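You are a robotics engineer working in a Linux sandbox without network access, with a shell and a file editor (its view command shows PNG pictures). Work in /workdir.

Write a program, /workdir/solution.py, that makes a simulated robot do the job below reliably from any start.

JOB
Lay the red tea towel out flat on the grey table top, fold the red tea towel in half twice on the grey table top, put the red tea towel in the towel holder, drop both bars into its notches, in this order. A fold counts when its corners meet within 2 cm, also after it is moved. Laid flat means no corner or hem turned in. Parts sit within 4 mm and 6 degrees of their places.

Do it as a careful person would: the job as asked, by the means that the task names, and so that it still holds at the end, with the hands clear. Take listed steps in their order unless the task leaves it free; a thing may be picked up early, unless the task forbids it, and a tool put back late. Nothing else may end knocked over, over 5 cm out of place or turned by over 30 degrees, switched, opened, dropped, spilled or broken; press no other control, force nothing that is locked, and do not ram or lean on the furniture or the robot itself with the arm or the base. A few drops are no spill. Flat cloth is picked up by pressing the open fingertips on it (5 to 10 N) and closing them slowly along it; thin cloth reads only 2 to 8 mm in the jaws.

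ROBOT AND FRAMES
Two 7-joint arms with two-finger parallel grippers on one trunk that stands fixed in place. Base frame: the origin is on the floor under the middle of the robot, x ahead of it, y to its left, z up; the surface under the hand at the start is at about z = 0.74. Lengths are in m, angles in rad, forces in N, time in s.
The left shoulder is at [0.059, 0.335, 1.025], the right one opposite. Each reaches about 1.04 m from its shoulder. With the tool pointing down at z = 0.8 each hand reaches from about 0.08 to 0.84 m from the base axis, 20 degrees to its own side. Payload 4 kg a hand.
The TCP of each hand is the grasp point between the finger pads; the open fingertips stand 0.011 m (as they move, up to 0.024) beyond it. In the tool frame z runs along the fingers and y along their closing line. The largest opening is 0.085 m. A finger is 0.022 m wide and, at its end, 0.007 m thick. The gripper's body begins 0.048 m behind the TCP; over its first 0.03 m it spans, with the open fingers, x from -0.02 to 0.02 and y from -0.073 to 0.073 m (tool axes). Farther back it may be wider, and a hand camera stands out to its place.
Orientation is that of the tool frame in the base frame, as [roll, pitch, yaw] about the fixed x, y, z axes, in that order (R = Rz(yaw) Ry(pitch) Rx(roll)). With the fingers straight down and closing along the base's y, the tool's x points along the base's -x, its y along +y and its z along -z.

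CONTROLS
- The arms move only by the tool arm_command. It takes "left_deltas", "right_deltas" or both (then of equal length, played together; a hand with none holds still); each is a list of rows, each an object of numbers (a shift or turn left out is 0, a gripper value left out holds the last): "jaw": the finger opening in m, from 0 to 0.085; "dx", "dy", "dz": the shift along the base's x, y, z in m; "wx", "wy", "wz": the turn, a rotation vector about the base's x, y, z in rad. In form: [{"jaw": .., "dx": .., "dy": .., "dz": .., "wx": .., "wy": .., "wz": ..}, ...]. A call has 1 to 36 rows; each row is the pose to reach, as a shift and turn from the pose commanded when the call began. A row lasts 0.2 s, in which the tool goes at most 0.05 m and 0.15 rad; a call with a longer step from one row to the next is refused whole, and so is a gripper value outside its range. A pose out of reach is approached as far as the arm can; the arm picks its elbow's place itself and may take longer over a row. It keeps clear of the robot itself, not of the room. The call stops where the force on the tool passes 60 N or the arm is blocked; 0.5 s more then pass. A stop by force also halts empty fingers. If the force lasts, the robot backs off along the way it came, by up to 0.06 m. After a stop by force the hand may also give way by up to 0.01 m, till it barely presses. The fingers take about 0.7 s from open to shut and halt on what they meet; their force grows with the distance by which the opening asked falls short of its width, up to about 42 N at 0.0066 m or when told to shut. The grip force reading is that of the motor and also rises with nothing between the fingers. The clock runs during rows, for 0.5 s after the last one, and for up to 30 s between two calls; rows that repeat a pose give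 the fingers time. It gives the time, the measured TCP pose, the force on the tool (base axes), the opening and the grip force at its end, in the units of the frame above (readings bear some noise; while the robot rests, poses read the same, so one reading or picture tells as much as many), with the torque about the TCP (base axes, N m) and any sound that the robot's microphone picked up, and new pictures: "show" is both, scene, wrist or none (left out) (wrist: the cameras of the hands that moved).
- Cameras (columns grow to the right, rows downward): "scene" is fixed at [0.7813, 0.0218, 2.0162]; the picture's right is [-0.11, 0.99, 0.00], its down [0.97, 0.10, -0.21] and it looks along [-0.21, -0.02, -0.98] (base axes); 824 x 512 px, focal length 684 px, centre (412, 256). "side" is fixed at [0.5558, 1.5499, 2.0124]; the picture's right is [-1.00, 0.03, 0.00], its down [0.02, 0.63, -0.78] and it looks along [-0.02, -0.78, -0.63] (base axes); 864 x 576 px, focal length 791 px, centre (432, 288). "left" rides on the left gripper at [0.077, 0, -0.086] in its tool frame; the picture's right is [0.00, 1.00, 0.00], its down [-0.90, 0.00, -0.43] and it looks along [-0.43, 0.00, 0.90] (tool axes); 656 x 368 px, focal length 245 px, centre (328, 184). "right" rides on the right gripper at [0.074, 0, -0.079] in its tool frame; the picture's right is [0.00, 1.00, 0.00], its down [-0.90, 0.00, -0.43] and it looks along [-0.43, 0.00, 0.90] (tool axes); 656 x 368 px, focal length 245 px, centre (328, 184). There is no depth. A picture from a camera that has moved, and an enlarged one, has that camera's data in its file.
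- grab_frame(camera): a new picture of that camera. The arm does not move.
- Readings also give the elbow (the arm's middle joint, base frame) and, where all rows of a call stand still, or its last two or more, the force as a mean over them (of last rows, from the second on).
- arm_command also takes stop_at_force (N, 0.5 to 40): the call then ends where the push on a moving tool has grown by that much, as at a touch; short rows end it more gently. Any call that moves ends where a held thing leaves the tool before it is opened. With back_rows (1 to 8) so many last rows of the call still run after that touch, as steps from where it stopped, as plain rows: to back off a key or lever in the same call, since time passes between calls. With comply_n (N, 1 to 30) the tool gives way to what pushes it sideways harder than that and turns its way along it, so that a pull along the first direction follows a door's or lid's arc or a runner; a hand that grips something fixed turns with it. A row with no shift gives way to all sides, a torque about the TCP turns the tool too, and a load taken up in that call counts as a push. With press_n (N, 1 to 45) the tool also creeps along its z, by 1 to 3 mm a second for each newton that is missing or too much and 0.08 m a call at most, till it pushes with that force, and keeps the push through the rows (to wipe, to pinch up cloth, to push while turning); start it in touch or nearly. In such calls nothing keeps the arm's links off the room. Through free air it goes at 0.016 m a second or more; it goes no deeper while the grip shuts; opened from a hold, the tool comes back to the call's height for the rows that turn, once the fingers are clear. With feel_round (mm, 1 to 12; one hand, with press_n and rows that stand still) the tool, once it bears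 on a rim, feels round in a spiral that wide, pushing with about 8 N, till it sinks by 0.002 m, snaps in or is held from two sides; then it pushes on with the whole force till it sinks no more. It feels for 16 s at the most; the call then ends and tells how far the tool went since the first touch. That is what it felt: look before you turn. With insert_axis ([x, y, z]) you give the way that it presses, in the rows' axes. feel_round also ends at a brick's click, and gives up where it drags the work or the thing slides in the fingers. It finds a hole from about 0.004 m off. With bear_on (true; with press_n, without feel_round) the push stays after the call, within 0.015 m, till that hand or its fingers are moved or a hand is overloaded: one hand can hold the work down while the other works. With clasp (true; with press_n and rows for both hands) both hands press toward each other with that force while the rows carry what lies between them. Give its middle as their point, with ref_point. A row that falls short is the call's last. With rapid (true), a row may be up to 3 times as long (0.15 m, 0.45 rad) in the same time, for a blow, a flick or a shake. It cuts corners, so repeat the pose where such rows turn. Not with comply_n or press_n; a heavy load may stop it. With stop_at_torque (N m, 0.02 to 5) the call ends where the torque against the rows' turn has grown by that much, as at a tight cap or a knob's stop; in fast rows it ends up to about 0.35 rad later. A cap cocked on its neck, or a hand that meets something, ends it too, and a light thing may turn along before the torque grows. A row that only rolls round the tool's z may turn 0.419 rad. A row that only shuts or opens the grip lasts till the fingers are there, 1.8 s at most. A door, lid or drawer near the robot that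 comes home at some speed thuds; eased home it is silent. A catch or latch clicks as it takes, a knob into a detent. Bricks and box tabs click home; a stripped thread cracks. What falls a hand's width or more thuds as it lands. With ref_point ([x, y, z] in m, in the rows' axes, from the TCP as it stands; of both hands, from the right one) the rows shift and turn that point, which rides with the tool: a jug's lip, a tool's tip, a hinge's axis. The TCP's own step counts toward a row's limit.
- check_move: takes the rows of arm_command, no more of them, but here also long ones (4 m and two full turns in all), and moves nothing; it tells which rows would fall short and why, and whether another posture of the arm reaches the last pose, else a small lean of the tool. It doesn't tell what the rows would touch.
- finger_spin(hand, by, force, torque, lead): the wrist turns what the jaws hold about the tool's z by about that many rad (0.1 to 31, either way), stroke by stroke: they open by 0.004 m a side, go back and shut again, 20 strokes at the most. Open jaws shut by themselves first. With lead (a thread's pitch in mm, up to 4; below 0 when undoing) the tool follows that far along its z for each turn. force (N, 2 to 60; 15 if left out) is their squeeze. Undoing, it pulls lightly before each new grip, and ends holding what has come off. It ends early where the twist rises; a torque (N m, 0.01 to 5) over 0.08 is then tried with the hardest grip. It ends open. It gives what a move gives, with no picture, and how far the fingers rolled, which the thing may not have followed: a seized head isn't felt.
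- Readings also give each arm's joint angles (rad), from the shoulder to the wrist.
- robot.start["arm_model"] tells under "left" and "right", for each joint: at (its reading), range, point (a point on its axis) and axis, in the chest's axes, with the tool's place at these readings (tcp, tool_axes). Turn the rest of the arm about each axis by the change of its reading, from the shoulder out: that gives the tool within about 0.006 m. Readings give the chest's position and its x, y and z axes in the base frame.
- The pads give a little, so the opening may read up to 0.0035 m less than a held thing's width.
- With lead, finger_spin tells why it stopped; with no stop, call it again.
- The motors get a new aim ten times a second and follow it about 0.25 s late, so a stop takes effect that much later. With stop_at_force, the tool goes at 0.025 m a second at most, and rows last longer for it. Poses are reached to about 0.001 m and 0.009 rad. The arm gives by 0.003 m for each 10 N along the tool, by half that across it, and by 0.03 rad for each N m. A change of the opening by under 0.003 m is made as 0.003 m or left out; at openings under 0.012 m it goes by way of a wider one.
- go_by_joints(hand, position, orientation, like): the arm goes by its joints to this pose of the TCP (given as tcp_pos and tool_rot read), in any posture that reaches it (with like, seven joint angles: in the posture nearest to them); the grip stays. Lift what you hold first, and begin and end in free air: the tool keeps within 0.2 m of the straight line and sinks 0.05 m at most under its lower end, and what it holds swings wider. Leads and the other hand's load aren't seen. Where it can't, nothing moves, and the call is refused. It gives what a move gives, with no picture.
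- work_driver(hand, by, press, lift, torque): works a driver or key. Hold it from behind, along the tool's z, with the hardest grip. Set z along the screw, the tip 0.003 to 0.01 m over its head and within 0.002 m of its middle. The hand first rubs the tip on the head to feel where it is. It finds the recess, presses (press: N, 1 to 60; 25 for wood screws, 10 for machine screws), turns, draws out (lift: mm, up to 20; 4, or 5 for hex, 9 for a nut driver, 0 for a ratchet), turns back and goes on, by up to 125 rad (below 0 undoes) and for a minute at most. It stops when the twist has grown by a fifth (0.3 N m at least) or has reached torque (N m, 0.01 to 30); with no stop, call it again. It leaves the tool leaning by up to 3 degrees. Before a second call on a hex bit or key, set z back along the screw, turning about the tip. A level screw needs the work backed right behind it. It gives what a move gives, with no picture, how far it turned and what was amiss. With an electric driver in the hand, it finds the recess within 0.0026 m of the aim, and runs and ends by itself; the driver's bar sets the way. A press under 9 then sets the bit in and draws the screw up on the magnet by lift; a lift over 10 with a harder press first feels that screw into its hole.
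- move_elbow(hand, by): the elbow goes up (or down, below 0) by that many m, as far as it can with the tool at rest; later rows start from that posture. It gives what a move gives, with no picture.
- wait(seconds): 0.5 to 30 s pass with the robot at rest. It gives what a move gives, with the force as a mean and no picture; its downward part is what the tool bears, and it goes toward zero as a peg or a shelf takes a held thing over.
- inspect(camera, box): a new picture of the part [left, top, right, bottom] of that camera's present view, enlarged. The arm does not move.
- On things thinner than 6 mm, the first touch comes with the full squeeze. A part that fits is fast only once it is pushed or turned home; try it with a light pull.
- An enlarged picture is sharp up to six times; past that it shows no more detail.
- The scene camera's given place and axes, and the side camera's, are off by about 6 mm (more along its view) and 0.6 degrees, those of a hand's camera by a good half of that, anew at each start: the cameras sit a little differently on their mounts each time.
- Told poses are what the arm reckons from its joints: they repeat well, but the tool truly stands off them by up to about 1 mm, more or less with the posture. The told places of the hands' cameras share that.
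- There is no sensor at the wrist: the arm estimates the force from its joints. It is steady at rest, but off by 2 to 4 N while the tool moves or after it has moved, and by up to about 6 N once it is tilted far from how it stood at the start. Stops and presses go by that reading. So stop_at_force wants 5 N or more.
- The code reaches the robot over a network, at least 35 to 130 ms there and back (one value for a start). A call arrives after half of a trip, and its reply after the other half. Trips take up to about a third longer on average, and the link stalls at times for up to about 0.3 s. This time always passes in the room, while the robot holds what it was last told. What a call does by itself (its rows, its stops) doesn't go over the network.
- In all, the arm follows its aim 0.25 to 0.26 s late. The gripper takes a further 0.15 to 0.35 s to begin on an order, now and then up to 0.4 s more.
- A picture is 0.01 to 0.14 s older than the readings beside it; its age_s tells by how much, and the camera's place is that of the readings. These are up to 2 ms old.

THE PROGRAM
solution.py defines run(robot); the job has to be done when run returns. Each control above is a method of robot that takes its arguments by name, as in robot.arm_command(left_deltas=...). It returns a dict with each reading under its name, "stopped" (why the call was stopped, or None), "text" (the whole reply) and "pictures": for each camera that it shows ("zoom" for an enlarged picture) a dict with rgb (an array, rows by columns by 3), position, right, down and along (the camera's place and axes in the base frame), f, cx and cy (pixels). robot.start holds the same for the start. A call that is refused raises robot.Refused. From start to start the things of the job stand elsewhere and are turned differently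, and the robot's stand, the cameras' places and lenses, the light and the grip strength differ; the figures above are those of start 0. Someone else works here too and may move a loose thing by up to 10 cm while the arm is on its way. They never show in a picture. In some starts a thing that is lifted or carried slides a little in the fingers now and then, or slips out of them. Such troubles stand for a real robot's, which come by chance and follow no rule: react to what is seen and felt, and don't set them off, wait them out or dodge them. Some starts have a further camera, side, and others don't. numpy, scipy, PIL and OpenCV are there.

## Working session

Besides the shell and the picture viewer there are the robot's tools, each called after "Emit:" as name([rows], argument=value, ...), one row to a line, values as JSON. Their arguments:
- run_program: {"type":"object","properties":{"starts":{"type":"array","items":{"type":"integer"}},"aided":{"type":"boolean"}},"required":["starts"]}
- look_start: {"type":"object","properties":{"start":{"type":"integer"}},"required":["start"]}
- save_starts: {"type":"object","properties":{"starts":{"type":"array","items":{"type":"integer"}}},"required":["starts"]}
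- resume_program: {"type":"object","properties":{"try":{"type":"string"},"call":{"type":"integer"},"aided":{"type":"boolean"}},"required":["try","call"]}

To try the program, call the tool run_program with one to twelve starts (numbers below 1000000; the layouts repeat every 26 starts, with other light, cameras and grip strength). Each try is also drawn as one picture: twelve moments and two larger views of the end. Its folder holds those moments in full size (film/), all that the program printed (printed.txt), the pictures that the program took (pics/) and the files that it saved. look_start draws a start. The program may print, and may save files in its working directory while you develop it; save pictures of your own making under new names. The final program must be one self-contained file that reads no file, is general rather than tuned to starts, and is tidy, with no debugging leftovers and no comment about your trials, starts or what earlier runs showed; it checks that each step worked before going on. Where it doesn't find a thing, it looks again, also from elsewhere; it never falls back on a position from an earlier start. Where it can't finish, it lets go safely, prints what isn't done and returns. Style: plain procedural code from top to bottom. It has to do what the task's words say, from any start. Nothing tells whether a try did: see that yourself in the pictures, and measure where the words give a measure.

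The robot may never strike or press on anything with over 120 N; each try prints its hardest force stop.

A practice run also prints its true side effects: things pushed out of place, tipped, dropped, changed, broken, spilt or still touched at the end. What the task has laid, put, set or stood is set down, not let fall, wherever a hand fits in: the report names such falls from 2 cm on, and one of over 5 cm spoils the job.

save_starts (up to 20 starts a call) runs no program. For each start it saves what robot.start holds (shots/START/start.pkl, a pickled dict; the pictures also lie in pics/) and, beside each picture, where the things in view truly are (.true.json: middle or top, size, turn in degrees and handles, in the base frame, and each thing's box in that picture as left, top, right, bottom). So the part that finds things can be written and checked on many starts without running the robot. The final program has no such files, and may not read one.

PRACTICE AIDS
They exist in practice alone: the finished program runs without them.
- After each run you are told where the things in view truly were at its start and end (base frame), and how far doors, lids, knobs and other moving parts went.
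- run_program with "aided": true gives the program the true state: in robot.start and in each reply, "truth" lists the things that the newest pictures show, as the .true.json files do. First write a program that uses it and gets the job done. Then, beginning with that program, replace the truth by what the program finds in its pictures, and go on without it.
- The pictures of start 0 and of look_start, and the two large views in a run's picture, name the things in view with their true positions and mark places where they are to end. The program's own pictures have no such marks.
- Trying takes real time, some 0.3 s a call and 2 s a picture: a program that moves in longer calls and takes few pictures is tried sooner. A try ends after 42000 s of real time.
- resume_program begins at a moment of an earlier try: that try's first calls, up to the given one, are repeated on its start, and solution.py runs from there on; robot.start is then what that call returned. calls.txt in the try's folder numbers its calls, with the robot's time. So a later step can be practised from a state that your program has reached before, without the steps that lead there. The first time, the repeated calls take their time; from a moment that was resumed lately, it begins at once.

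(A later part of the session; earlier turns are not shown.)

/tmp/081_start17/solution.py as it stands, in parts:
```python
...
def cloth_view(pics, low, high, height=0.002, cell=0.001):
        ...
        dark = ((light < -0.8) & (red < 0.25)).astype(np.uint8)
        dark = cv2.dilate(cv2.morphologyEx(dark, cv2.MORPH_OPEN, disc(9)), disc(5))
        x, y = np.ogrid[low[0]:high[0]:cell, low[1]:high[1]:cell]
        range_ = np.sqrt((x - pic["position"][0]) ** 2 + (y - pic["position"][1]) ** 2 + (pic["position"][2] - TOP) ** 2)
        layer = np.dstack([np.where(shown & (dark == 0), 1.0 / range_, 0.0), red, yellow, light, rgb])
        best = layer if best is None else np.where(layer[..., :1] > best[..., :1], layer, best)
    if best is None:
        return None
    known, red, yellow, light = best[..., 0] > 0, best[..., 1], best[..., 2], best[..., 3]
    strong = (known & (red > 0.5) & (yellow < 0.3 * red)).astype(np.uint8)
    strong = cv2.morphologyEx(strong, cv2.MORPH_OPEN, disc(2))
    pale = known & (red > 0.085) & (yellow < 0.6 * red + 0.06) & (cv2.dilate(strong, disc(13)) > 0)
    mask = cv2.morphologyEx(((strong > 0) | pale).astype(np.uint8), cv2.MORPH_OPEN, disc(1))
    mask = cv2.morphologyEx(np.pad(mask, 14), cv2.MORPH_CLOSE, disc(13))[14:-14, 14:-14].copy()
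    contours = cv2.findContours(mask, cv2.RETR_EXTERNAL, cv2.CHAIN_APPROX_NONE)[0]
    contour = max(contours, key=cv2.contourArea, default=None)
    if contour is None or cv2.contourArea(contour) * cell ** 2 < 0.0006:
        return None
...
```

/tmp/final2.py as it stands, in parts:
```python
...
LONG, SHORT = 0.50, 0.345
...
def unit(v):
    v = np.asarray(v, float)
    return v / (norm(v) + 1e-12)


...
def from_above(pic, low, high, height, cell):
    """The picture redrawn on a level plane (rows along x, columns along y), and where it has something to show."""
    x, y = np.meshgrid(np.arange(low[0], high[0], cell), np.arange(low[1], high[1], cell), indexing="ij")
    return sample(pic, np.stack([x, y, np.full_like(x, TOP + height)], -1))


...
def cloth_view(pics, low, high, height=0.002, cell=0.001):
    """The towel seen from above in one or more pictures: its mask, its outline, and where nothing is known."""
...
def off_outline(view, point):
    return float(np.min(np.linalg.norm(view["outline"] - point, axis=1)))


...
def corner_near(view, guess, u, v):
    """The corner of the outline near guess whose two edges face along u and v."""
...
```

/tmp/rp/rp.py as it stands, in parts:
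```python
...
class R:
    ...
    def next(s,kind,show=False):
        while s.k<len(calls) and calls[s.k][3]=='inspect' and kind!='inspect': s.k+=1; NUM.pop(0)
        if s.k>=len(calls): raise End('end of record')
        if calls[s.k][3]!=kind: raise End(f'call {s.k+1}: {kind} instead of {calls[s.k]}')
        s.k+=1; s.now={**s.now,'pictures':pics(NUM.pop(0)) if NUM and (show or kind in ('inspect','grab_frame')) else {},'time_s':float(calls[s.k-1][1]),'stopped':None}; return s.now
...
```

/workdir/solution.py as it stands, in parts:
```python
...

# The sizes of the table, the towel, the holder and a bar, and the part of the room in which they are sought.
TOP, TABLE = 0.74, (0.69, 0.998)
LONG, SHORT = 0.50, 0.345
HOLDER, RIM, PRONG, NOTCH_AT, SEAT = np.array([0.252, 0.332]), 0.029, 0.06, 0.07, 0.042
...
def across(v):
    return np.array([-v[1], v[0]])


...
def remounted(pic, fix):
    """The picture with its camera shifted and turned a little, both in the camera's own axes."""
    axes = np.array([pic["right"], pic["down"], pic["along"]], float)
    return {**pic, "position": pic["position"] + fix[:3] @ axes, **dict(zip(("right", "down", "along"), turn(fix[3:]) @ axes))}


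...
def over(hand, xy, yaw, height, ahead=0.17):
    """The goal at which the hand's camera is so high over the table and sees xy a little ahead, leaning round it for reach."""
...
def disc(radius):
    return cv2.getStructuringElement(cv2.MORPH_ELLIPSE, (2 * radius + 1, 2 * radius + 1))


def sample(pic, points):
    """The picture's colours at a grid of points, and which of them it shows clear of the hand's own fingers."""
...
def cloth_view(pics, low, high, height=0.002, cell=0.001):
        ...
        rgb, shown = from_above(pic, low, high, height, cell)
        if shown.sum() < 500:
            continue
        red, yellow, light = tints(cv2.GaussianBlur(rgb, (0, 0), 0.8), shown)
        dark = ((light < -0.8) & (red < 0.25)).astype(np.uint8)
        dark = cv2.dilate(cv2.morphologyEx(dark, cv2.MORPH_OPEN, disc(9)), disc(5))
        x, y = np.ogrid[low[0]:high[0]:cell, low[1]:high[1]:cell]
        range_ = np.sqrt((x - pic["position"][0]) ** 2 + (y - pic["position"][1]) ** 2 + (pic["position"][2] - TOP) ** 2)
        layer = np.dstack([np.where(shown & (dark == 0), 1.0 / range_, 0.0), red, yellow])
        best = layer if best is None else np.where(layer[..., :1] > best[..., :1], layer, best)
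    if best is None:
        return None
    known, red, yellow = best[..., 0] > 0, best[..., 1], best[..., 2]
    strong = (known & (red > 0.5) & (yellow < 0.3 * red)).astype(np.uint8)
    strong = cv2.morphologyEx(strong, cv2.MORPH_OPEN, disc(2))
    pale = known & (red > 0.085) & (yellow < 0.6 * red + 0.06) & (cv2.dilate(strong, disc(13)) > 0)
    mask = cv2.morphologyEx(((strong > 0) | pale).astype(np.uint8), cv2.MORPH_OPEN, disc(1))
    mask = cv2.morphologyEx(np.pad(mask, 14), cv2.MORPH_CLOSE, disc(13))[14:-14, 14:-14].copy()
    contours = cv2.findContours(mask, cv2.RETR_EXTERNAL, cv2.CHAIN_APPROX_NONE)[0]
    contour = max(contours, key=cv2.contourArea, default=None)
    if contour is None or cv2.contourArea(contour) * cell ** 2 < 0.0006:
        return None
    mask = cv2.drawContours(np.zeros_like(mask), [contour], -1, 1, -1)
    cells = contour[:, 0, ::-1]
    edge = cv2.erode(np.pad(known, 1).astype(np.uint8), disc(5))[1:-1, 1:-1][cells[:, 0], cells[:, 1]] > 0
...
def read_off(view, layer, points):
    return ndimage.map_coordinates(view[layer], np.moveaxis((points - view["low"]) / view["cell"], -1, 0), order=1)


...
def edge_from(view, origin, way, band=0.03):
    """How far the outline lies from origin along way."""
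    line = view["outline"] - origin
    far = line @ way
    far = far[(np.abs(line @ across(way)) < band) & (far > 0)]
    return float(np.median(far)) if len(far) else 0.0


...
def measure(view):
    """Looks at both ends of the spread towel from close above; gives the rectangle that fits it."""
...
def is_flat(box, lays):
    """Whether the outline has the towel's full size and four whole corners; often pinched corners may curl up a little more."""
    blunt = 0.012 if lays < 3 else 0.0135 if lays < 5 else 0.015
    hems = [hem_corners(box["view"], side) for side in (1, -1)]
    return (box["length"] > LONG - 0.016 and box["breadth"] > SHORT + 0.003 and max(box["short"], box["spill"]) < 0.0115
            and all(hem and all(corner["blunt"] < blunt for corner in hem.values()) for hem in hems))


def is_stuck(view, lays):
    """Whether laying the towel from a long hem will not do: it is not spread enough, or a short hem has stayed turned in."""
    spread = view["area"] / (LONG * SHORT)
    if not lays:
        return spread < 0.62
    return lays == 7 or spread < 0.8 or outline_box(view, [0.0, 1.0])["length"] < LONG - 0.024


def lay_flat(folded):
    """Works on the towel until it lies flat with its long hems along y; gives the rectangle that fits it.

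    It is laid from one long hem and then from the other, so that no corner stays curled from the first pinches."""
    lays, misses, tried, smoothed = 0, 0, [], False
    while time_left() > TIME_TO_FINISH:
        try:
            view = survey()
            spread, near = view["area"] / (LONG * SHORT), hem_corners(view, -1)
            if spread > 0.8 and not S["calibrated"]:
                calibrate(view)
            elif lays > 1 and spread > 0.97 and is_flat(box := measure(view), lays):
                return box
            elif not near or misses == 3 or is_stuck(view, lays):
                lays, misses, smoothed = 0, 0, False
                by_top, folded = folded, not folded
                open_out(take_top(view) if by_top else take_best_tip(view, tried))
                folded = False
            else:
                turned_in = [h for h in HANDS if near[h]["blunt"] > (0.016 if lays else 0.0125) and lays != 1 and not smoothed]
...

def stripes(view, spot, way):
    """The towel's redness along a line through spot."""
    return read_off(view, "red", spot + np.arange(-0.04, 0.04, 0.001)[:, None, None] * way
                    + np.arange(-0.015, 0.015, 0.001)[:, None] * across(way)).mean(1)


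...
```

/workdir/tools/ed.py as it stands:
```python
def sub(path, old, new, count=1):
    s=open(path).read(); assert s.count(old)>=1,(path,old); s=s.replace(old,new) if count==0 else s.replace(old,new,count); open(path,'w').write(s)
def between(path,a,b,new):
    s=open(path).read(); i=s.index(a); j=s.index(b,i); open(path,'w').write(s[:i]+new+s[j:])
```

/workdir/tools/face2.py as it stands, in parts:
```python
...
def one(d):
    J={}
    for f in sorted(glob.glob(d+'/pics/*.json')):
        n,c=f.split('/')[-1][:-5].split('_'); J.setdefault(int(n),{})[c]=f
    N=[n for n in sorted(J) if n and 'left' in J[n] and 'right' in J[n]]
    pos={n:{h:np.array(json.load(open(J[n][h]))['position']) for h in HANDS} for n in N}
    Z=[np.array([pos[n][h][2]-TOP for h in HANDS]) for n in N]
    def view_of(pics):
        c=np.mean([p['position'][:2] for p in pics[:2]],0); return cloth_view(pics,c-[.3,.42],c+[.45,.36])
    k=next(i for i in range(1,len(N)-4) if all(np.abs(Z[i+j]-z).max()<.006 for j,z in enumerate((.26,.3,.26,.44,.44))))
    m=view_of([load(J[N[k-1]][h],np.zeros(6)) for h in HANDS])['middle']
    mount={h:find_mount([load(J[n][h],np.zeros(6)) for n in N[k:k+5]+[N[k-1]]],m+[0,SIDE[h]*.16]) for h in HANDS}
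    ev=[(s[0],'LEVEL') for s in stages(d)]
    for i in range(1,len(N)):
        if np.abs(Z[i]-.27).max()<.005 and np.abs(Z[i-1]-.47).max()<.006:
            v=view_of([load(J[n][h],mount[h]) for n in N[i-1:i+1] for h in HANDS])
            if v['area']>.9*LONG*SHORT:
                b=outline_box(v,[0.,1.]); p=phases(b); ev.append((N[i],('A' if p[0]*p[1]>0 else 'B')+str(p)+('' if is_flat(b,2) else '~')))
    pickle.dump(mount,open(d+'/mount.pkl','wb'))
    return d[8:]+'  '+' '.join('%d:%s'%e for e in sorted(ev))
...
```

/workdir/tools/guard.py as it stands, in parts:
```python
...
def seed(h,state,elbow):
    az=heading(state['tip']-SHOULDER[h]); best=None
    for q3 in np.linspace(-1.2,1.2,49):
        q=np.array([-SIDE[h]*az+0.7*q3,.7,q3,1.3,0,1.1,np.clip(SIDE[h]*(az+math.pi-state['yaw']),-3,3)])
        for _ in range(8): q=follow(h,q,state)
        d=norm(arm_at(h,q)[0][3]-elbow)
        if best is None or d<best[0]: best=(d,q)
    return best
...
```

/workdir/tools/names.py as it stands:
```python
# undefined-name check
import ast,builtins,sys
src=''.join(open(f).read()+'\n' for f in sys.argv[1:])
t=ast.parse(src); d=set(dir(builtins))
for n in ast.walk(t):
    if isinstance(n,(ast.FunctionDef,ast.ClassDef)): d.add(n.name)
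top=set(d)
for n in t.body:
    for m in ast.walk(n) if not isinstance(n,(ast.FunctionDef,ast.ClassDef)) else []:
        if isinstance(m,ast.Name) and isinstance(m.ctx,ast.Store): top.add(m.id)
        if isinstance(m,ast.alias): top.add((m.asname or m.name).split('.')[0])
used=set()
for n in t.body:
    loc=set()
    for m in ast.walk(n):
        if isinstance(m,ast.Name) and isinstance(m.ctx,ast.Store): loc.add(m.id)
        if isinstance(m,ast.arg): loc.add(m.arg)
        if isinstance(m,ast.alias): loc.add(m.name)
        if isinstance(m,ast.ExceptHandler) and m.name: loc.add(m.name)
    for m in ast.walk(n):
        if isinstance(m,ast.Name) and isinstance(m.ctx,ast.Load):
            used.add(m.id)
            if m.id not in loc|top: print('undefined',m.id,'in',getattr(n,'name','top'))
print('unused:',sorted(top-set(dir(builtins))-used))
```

```bash
cd /workdir; cat > tools/strip2.py <<'E'
# see_strip replayed on the recorded pictures of run 085
import glob,json,pickle,sys
exec(open(sys.argv[1] if len(sys.argv)>1 else '/workdir/solution.py').read())
np.set_printoptions(linewidth=250,suppress=True)
def load(f,fix):
    p={a:np.array(b) if isinstance(b,list) else b for a,b in json.load(open(f)).items()}; p['rgb']=cv2.imread(f[:-4]+'png')[...,::-1].copy()
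    return {**remounted(p,fix),'jaw':0.085}
f3=lambda v:np.round(np.array(v)*1000).astype(int)
def strips(d):
    J=[(f,json.load(open(f))) for f in sorted(glob.glob(d+'/pics/*_left.json'))]
    for (f,a),(g,b) in zip(J,J[1:]):
        if abs(a['position'][2]-TOP-.27)<.004 and abs(b['position'][2]-TOP-.38)<.004: yield f,g,a,b
if __name__=='__main__':
  for d in sorted(glob.glob('keep085/*')):
    mount=pickle.load(open(d+'/mount.pkl','rb'))
    for f,g,a,b in strips(d):
        print(d[8:],f[-13:-10],g[-13:-10],np.round(a['position'],3),np.round(b['position'],3))
E
python3 tools/strip2.py; sed -n 398,426p solution.py; head -c 600 keep085/085_start128/calls.txt; ls keep085/085_start128
```

```text
085_start122 124 125 [0.557 0.32  1.012] [0.634 0.155 1.124]
085_start123 119 120 [0.462 0.324 1.013] [0.542 0.158 1.124]
085_start123 240 242 [0.464 0.326 1.013] [0.54  0.16  1.124]
085_start123 351 353 [0.463 0.323 1.014] [0.539 0.157 1.124]
085_start124 117 118 [0.505 0.275 1.013] [0.582 0.109 1.123]
085_start124 318 319 [0.505 0.276 1.013] [0.581 0.111 1.123]
085_start125 100 101 [0.463 0.241 1.012] [0.541 0.076 1.123]
085_start126 114 115 [ 0.464 -0.11   1.014] [ 0.507 -0.222  1.123]
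085_start126 213 214 [ 0.464 -0.112  1.013] [ 0.507 -0.226  1.123]
085_start127 095 096 [ 0.464 -0.119  1.012] [ 0.502 -0.225  1.124]
085_start128 232 233 [0.508 0.09  1.014] [ 0.585 -0.076  1.123]
085_start128 299 301 [0.506 0.09  1.013] [ 0.582 -0.076  1.124]
085_start128 367 368 [0.508 0.089 1.014] [ 0.584 -0.075  1.124]
085_start129 138 139 [0.465 0.042 1.014] [ 0.541 -0.124  1.123]
085_start129 391 392 [0.464 0.041 1.013] [ 0.54  -0.125  1.124]
085_start130 114 115 [0.465 0.318 1.013] [0.543 0.152 1.124]
085_start131 126 127 [ 0.464 -0.065  1.013] [ 0.518 -0.199  1.124]
085_start131 308 309 [ 0.463 -0.065  1.014] [ 0.518 -0.199  1.123]
085_start132 107 108 [ 0.465 -0.013  1.013] [ 0.531 -0.167  1.124]
085_start133 162 163 [ 0.462 -0.068  1.014] [ 0.517 -0.2    1.123]
def grab(camera):
    return note(S["robot"].grab_frame(camera=camera))["pictures"][camera]


def enlarged(hand, pic, points):
    """A new, enlarged picture of the part of pic that holds the points."""
    px, size = project(pic, points), pic["rgb"].shape[1::-1]
    box = np.r_[np.clip(px.min(0), 0, np.subtract(size, 60)), np.clip(px.max(0), 60, size)]
    return note(S["robot"].inspect(camera=hand, box=[int(v) for v in box]), hand)["pictures"]["zoom"]


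def over(hand, xy, yaw, height, ahead=0.17):
    """The goal at which the hand's camera is so high over the table and sees xy a little ahead, leaning round it for reach."""
    outward = unit(xy - SHOULDER[hand][:2])
    for angle in sorted(np.arange(-0.5, 0.9, 0.02), key=abs):
        axes = tool_axes(yaw, angle * outward)
        ray = axes @ [-ahead, 0.0, 1.0]
        tip = at(xy, 0.0) + ray * height / ray[2] - axes @ CAMERA
        span, bend = posture(hand, tip, axes)
        if 0.28 <= span <= 0.708 and bend <= 1.88:
            return {"tip": tip, "yaw": yaw, "lean": angle * outward}
    raise Retry("a place to be looked at is out of reach")


def look(goals):
    """Moves the hands to their goals and gives their cameras' pictures."""
    reply = move(goals, hold=1, show="wrist")
    return {h: reply["pictures"][h] if h in reply["pictures"] else grab(h) for h in goals}

1 7.8 s arm_command
2 11.2 s arm_command
3 15.0 s arm_command
4 17.2 s go_by_joints
5 20.3 s arm_command
6 24.0 s arm_command
7 25.8 s arm_command
8 28.9 s arm_command
9 30.3 s arm_command
10 35.1 s arm_command
11 37.8 s arm_command
12 44.6 s arm_command
13 47.0 s arm_command
14 48.6 s arm_command
15 51.7 s arm_command
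16 53.1 s arm_command
17 56.1 s arm_command
18 60.8 s arm_command
19 63.1 s arm_command
20 66.5 s arm_command
21 66.6 s grab_frame
22 66.6 s grab_frame
23 67.7 s arm_command
24 69.9 s arm_command
25 73.0 s arm_command
26 74.8 s arm_command
27 76.4 s arm_command
28 79.6 s arm_comcalls.txt
film
film.png
mount.pkl
pics
printed.txt
solution.py
```

```bash
cd /workdir; cat > tools/strip3.py <<'E'
import sys
sys.argv=sys.argv[:1]
src=open('/workdir/tools/strip2.py').read().split("if __name__")[0].replace('<.004','<.006')
exec(src)
way,out=np.array([0.,1]),np.array([1.,0])
def cases():
  for d in sorted(glob.glob('keep085/*')):
    mount=pickle.load(open(d+'/mount.pkl','rb'))
    for f,g,a,b in strips(d):
        pa=load(f,np.zeros(6)); 
        # nominal camera from the told one: the tool's x is (-0.43 along - 0.90 down)
        tz=0.9*pa['along']-0.43*pa['down']; tx=-0.43*pa['along']-0.9*pa['down']
        ray=-0.2*unit(tx)+unit(tz); p=pa['position']; xy=(p-ray*(p[2]-TOP)/ray[2])[:2]
        middle=xy-0.2*way; far_right=middle-LONG/2*way+SHORT/4*out
        view=cloth_view([load(f,mount['left']),load(g,mount['left'])],middle-[.25,.42],middle+[.3,.36],0.004)
        yield d[8:]+'_'+f[-13:-10],view,far_right,[load(f,mount['left']),load(g,mount['left'])]
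if __name__=='__main__':
  tiles=[]
  for name,view,far_right,pics in cases():
    near_right = corner_near(view, far_right - SHORT / 2 * out, -way, -out)
    near_left = corner_near(view, near_right + LONG * way, way, -out)
    fl=corner_near(view, far_right + LONG * way, way, out); far_left = far_right + way * ((fl - far_right) @ way)
    ends = np.array([far_right - near_right, far_left - near_left]); gaps=[off_outline(view, p) for p in np.linspace(near_right, near_left, 26)]
    print(name,'gap',f3(max(gaps)),np.argmax(gaps),'skew',f3(ends@way),'br',f3(ends@out-SHORT/2-.004),'len',f3((near_left-near_right)@way-LONG),'fl',f3(fl[0]-far_left[0]))
    if '128' in name:
        low=view['low']; rgb,_=from_above(pics[1],low,low+np.array(view['mask'].shape)*.001-.0005,.004,.001)
        im=np.ascontiguousarray(np.clip(rgb,0,255).astype(np.uint8)[...,::-1])
        for p in view['outline']: im[tuple(np.clip(((p-low)*1000).astype(int),0,np.array(im.shape[:2])-1))]=(0,255,0)
        for p in (far_right,near_right,near_left,far_left): cv2.circle(im,tuple(int(v) for v in ((p-low)*1000)[::-1]),4,(255,0,0),2)
        tiles.append(im[100:420])
  cv2.imwrite('/tmp/c.png',np.vstack([np.hstack(tiles[:2]),np.hstack(tiles[2:4])]))
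E
python3 tools/strip3.py
```

```text
085_start122_124 gap 11 9 skew [ 3 -4] br [-3  3] len 0 fl 3
085_start123_119 gap 11 14 skew [ 5 -3] br [0 1] len -1 fl 1
085_start123_240 gap 10 14 skew [10 -4] br [-1 -1] len 1 fl -4
085_start123_351 gap 8 18 skew [ 8 -4] br [ 3 -1] len 4 fl -3
085_start124_117 gap 9 12 skew [ 2 -3] br [2 1] len -1 fl 0
085_start124_236 gap 7 14 skew [ 7 -3] br [8 3] len 1 fl -1
085_start124_318 gap 8 12 skew [ 5 -6] br [3 1] len 1 fl 0
085_start125_100 gap 11 12 skew [ 3 -4] br [2 0] len -1 fl 1
085_start126_114 gap 7 18 skew [ 5 -5] br [7 1] len 2 fl 0
085_start126_213 gap 9 14 skew [ 4 -4] br [2 1] len -1 fl 0
085_start127_095 gap 11 13 skew [ 2 -4] br [1 1] len 0 fl 0
085_start128_096 gap 12 14 skew [16 -3] br [-2  4] len 10 fl -1
085_start128_232 gap 10 16 skew [15 -3] br [1 2] len 14 fl -9
085_start128_299 gap 12 0 skew [15 -3] br [ 2 -1] len 11 fl -2
085_start128_367 gap 10 14 skew [16 -4] br [ 3 -1] len 13 fl -3
085_start129_138 gap 10 14 skew [ 4 -5] br [2 1] len -2 fl -1
085_start129_391 gap 11 9 skew [ 9 -2] br [-4  0] len -2 fl -5
085_start130_114 gap 10 12 skew [ 5 -3] br [4 3] len 0 fl -2
085_start131_126 gap 15 11 skew [ 6 -5] br [-2 -1] len 2 fl -2
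085_start131_308 gap 10 14 skew [ 4 -5] br [1 0] len 3 fl -2
085_start132_107 gap 11 16 skew [ 5 -5] br [0 0] len 0 fl 1
085_start133_162 gap 8 12 skew [ 2 -5] br [3 2] len -1 fl -1
```

View /tmp/c.png

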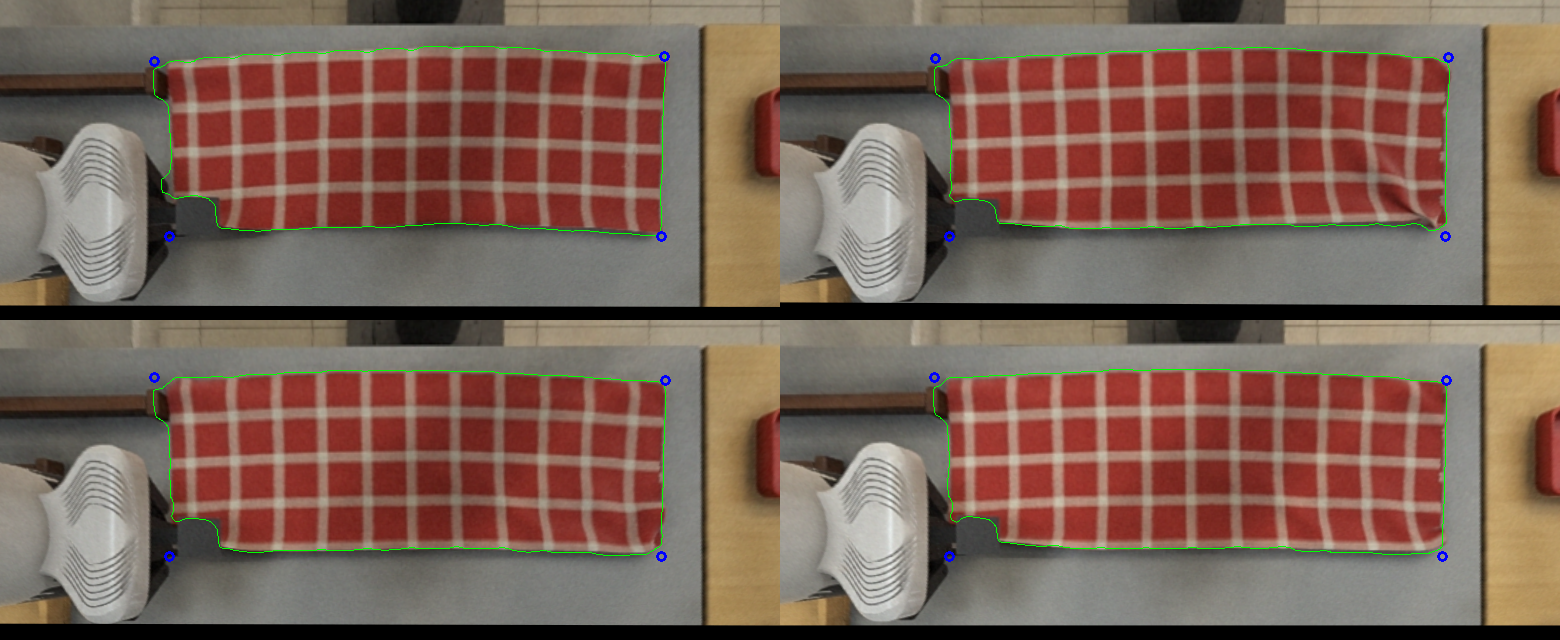

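```bash
cd /workdir; python3 - <<'E'
exec(open('tools/ed.py').read())
P='solution.py'
sub(P,'LONG, SHORT = 0.50, 0.345','LONG, SHORT, CHECK = 0.50, 0.345, 0.0435')
sub(P,'# The sizes of the table, the towel, the holder and a bar,','# The sizes of the table, the towel and its checks, the holder and a bar,')
sub(P,'1.0 / range_, 0.0), red, yellow])','1.0 / range_, 0.0), red, yellow, light])')
sub(P,'''    known, red, yellow = best[..., 0] > 0, best[..., 1], best[..., 2]
''','''    known, red, yellow, light = best[..., 0] > 0, best[..., 1], best[..., 2], best[..., 3]
''')
sub(P,'''    pale = known & (red > 0.085) & (yellow < 0.6 * red + 0.06) & (cv2.dilate(strong, disc(13)) > 0)
''','''    brown = yellow > np.where(light < -0.55, 0.3 * red, 0.6 * red + 0.06)
    pale = known & (red > 0.085) & ~brown & (cv2.dilate(strong, disc(13)) > 0)
''')
sub(P,'''def is_stuck(view, lays):''','''def right_side_up(box):
    """Whether that face is up with which the layers stay together in the folds. The checks tell it: they lie off the middle."""
    view, sense = box["view"], 1.0
    for way, checks in ((box["way"], 5), (across(box["way"]), 3)):
        middle = box["middle"] + way * (edge_from(view, box["middle"], way) - edge_from(view, box["middle"], -way)) / 2
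        red = stripes(view, middle, way, checks * CHECK)
        sense *= (red - red.mean()) @ np.sin(2 * math.pi * checks * np.linspace(-1, 1, len(red), endpoint=False))
    return sense > 0


def is_stuck(view, lays):''')
sub(P,'''def stripes(view, spot, way):
    """The towel's redness along a line through spot."""
    return read_off(view, "red", spot + np.arange(-0.04, 0.04, 0.001)[:, None, None] * way
''','''def stripes(view, spot, way, reach=0.04):
    """The towel's redness along a line through spot."""
    return read_off(view, "red", spot + np.arange(-reach, reach, 0.001)[:, None, None] * way
''')
sub(P,'return lays == 7 or spread','return lays == 9 or spread')
sub(P,'is_flat(box := measure(view), lays):','is_flat(box := measure(view), lays) and right_side_up(box):')
sub(P,'''    It is laid from one long hem and then from the other, so that no corner stays curled from the first pinches."""''',
'''    It is laid from one long hem and then from the other, so that no corner stays curled from the first pinches.
    Each such laying turns it over."""''')
E
python3 tools/names.py solution.py
sed -e "s/('' if is_flat(b,2) else '~')/('a' if right_side_up(b) else 'b')+('' if is_flat(b,2) else '~')/" -e "s#    pickle.dump(mount.*##" tools/face2.py > tools/face3.py
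python3 - <<'E'
s=open('/workdir/tools/face3.py').read()
a=s.index("    k=next(i for i"); b=s.index("    ev=[")
s=s[:a]+"    mount=pickle.load(open(d+'/mount.pkl','rb'))\n"+s[b:]
open('/workdir/tools/face3.py','w').write(s)
E
nproc; (time python3 tools/face3.py) 2>&1 | tail -32; python3 tools/strip3.py
```

```text
unused: []
2
084_start20  131:B[138, -146]b~ 153:LEVEL 229:A[-145, -147]a~ 241:B[-155, 149]b~ 253:A[-135, -146]a~ 260:A[-141, -149]a~ 266:A[-149, -147]a~ 278:B[-158, 143]b~ 299:LEVEL 372:A[147, 148]a 392:LEVEL
084_start21  130:A[159, 148]a 152:LEVEL 224:B[-152, 138]b~ 236:A[-137, -140]a 256:LEVEL
084_start22  107:A[150, 143]a 133:LEVEL
084_start23  95:A[-130, -154]a 120:LEVEL
084_start24  103:A[-142, -150]a~ 127:LEVEL
084_start25  96:A[140, 158]a~ 110:B[139, -149]b 135:LEVEL 252:B[-149, 144]b 275:LEVEL 351:B[144, -147]b 373:LEVEL
084_start53  85:A[-142, -145]a 110:LEVEL
084_start57  155:A[148, 146]a 176:LEVEL
084_start60  90:A[-144, -154]a~ 116:LEVEL
084_start67  95:A[-131, -146]a 120:LEVEL 337:A[-133, -144]a~ 348:B[-139, 147]b 444:B[-146, 152]b~ 456:A[-139, -148]a~ 476:LEVEL
084_start70  160:B[144, -156]b~ 421:B[-139, 149]b~
084_start84  85:A[143, 143]a 109:LEVEL
085_start122  115:A[-130, -160]a 135:LEVEL
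085_start123  109:A[-147, -148]a 129:LEVEL 232:B[-144, 142]b 251:LEVEL 343:B[127, -149]b~ 361:LEVEL
085_start124  94:A[140, 143]a 107:B[135, -143]b~ 128:LEVEL 227:B[-152, 164]b 246:LEVEL 309:B[145, -136]b 328:LEVEL
085_start125  90:A[153, 143]a 111:LEVEL
085_start126  91:A[140, 148]a~ 104:B[137, -150]b 128:LEVEL 203:B[138, -156]b 230:LEVEL
085_start127  108:LEVEL
085_start128  85:A[-134, -152]a 223:B[-153, 151]b 291:B[-151, 143]b 358:B[-154, 143]b
085_start129  128:A[-137, -153]a 150:LEVEL 383:B[-144, 154]b 406:LEVEL
085_start130  103:B[140, -153]b 125:LEVEL
085_start131  117:B[-148, 149]b 139:LEVEL 287:B[-142, 151]b~ 299:A[-138, -154]a
085_start132  83:B[-152, 143]b~ 97:A[-139, -144]a 120:LEVEL
085_start133  152:A[138, 143]a 174:LEVEL

real	0m11.050s
user	0m18.065s
sys	0m1.590s
085_start122_124 gap 11 9 skew [ 3 -4] br [-3  3] len 0 fl 3
085_start123_119 gap 11 14 skew [ 5 -3] br [0 1] len -1 fl 1
085_start123_240 gap 10 14 skew [10 -4] br [-1 -1] len 1 fl -4
085_start123_351 gap 8 18 skew [ 8 -4] br [ 3 -1] len 4 fl -3
085_start124_117 gap 9 12 skew [ 2 -3] br [2 1] len -1 fl 0
085_start124_236 gap 7 14 skew [ 7 -3] br [8 3] len 1 fl -1
085_start124_318 gap 8 12 skew [ 5 -6] br [3 1] len 1 fl 0
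085_start125_100 gap 11 12 skew [ 3 -4] br [2 0] len -1 fl 1
085_start126_114 gap 7 18 skew [ 5 -5] br [7 1] len 2 fl 0
085_start126_213 gap 9 14 skew [ 4 -4] br [2 1] len 0 fl 0
085_start127_095 gap 11 13 skew [ 2 -4] br [1 1] len 0 fl 0
085_start128_096 gap 12 13 skew [ 3 -3] br [-2  4] len -3 fl -1
085_start128_232 gap 11 14 skew [ 7 -3] br [1 2] len 6 fl -9
085_start128_299 gap 9 13 skew [ 2 -3] br [ 2 -1] len -3 fl -2
085_start128_367 gap 10 13 skew [ 3 -4] br [ 3 -1] len -1 fl -3
085_start129_138 gap 10 14 skew [ 4 -5] br [2 1] len -2 fl 0
085_start129_391 gap 11 9 skew [ 9 -2] br [-4  0] len -2 fl -5
085_start130_114 gap 10 12 skew [ 5 -3] br [4 3] len 0 fl -2
085_start131_126 gap 15 11 skew [ 6 -5] br [-2 -1] len 2 fl -2
085_start131_308 gap 10 14 skew [ 4 -5] br [1 0] len 3 fl -2
085_start132_107 gap 11 16 skew [ 5 -5] br [0 0] len 0 fl 1
085_start133_162 gap 8 12 skew [ 2 -5] br [3 2] len -1 fl -1
```

```bash
cd /workdir; ls -d */ | head -30; for d in keep084 keep085; do for s in $d/*; do echo "$s $(tail -1 $s/calls.txt) $(stat -c '%y' $s/printed.txt | cut -c12-19) $(ls -t --full-time $s/pics | sed -n '2p;$p' | awk '{print substr($7,1,8)}' | xargs)"; done; done; stat -c '%y %n' tools/solution_08*.py
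```

```text
keep077/
keep078/
keep079/
keep080/
keep082/
keep083/
keep084/
keep085/
pics/
runs/
shots/
start0/
tools/
keep084/084_start20 397 1025.7 s arm_command 18:15:35 18:15:35 18:15:35
keep084/084_start21 283 720.1 s arm_command 18:15:35 18:15:35 18:15:35
keep084/084_start22 147 373.6 s arm_command 18:15:35 18:15:36 18:15:35
keep084/084_start23 134 343.2 s arm_command 18:15:36 18:15:36 18:15:36
keep084/084_start24 153 381.6 s arm_command 18:15:36 18:15:36 18:15:36
keep084/084_start25 446 1233.9 s arm_command 18:15:36 18:15:36 18:15:36
keep084/084_start53 139 348.0 s arm_command 18:15:36 18:15:36 18:15:36
keep084/084_start57 194 482.3 s arm_command 18:15:36 18:15:36 18:15:36
keep084/084_start60 132 355.7 s arm_command 18:15:36 18:15:36 18:15:36
keep084/084_start67 469 1256.4 s arm_command 18:15:36 18:15:37 18:15:36
keep084/084_start70 452 1224.6 s arm_command 18:15:37 18:15:37 18:15:37
keep084/084_start84 124 317.0 s arm_command 18:15:37 18:15:37 18:15:37
keep085/085_start122 194 489.5 s arm_command 21:15:28 21:15:28 21:15:28
keep085/085_start123 349 948.9 s arm_command 21:15:28 21:15:28 21:15:28
keep085/085_start124 414 1048.1 s arm_command 21:15:28 21:15:28 21:15:28
keep085/085_start125 150 350.1 s arm_command 21:15:28 21:15:28 21:15:28
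keep085/085_start126 347 935.3 s arm_command 21:15:28 21:15:28 21:15:28
keep085/085_start127 190 441.7 s arm_command 21:15:28 21:15:28 21:15:28
keep085/085_start128 379 1044.8 s arm_command 21:15:28 21:15:28 21:15:28
keep085/085_start129 360 1017.4 s arm_command 21:15:28 21:15:28 21:15:28
keep085/085_start130 139 350.6 s arm_command 21:15:28 21:15:28 21:15:28
keep085/085_start131 346 969.3 s arm_command 21:15:28 21:15:28 21:15:28
keep085/085_start132 148 360.4 s arm_command 21:15:28 21:15:29 21:15:28
keep085/085_start133 183 487.2 s arm_command 21:15:29 21:15:29 21:15:29
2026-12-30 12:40:45.776032375 +0000 tools/solution_084.py
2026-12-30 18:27:43.964099973 +0000 tools/solution_085.py
```

```bash
cd /workdir; ls runs | tail -14; for s in runs/085_*; do echo "$s $(tail -1 $s/calls.txt) | printed $(stat -c '%y' $s/printed.txt | cut -c12-19) | pics $(ls -t --full-time $s/pics | sed -n '2p;$p' | awk '{print substr($7,1,8)}' | xargs) | sol $(stat -c '%y' $s/solution.py | cut -c12-19)"; done
```

```text
084_start70
084_start84
085_start122
085_start123
085_start124
085_start125
085_start126
085_start127
085_start128
085_start129
085_start130
085_start131
085_start132
085_start133
runs/085_start122 194 489.5 s arm_command | printed 19:22:19 | pics 00:00:00 00:00:00 | sol 18:29:09
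runs/085_start123 349 948.9 s arm_command | printed 20:33:25 | pics 00:00:00 00:00:00 | sol 18:29:09
runs/085_start124 414 1048.1 s arm_command | printed 20:17:19 | pics 00:00:00 00:00:00 | sol 18:29:10
runs/085_start125 150 350.1 s arm_command | printed 19:07:40 | pics 00:00:00 00:00:00 | sol 18:29:45
runs/085_start126 347 935.3 s arm_command | printed 20:29:12 | pics 00:00:00 00:00:00 | sol 18:29:11
runs/085_start127 190 441.7 s arm_command | printed 19:10:14 | pics 00:00:00 00:00:00 | sol 18:29:47
runs/085_start128 379 1044.8 s arm_command | printed 20:49:37 | pics 00:00:00 00:00:00 | sol 18:29:10
runs/085_start129 360 1017.4 s arm_command | printed 20:52:18 | pics 00:00:00 00:00:00 | sol 18:29:44
runs/085_start130 139 350.6 s arm_command | printed 19:09:58 | pics 00:00:00 00:00:00 | sol 18:29:10
runs/085_start131 346 969.3 s arm_command | printed 20:36:21 | pics 00:00:00 00:00:00 | sol 18:29:44
runs/085_start132 148 360.4 s arm_command | printed 19:09:56 | pics 00:00:00 00:00:00 | sol 18:29:45
runs/085_start133 183 487.2 s arm_command | printed 19:31:07 | pics 00:00:00 00:00:00 | sol 18:29:46
```

```bash
cd /workdir; cat > tools/maskcmp.py <<'E'
# old against new cloth_view on recorded wrist pictures
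import glob,json,random,sys
import numpy as np, cv2
O,N={}, {}
exec(open('/workdir/tools/solution_085.py').read(),O); exec(open('/workdir/solution.py').read(),N)
def load(f):
    p={a:np.array(b) if isinstance(b,list) else b for a,b in json.load(open(f)).items()}; p['rgb']=cv2.imread(f[:-4]+'png')[...,::-1].copy()
    return {**p,'jaw':0.07}
F=sorted(glob.glob('keep08[45]/*/pics/*_left.json')+glob.glob('keep08[45]/*/pics/*_right.json')); random.seed(1); F=random.sample(F,500)
def one(f):
    p=load(f)
    if p['along'][2]>-.6 or not .2<p['position'][2]-.74<.5: return None
    c=(p['position']-p['along']*(p['position'][2]-.74)/p['along'][2])[:2]; c=(c+p['position'][:2])/2
    a,b=(M['cloth_view']([p],c-.28,c+.28) for M in (O,N))
    if a is None or b is None: return (f,-1,-1) if (a is None)!=(b is None) else None
    from scipy.spatial import cKDTree
    if not a['free'].any(): return None
    d=cKDTree(b['outline']).query(a['outline'][a['free']])[0]
    return f,d.max()*1000,d.mean()*1000
if __name__=='__main__':
    import multiprocessing as mp
    with mp.Pool(2) as P: R=[r for r in P.map(one,F) if r]
    m=np.array([r[1] for r in R]); print(len(R),np.percentile(m,[50,75,90,95,99]).round(1),np.percentile([r[2] for r in R],[50,90,99]).round(2))
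    for r in sorted(R,key=lambda r:-abs(r[1]))[:16]: print(r[0],round(r[1],1),round(r[2],2))
E
time python3 tools/maskcmp.py
```

```text
443 [ 0.   0.8  4.   9.5 16.1] [0.   0.48 2.89]
keep085/085_start130/pics/007_left.json 492.7 452.06
keep084/084_start21/pics/320_right.json 52.6 9.53
keep085/085_start124/pics/454_right.json 16.4 1.84
keep085/085_start124/pics/363_right.json 16.3 2.35
keep084/084_start21/pics/297_right.json 16.2 1.49
keep084/084_start21/pics/295_right.json 15.9 1.26
keep084/084_start21/pics/299_right.json 15.6 1.3
keep084/084_start84/pics/141_right.json 15.4 1.37
keep084/084_start21/pics/312_right.json 15.4 1.44
keep084/084_start21/pics/287_right.json 15.1 1.4
keep085/085_start130/pics/172_right.json 15.1 2.02
keep084/084_start53/pics/158_right.json 14.1 3.04
keep084/084_start24/pics/186_right.json 13.7 1.87
keep085/085_start124/pics/391_right.json 13.5 2.3
keep084/084_start53/pics/143_right.json 13.4 1.96
keep085/085_start128/pics/303_right.json 13.3 0.97
real	0m19.794s
user	0m31.938s
sys	0m3.791s
```

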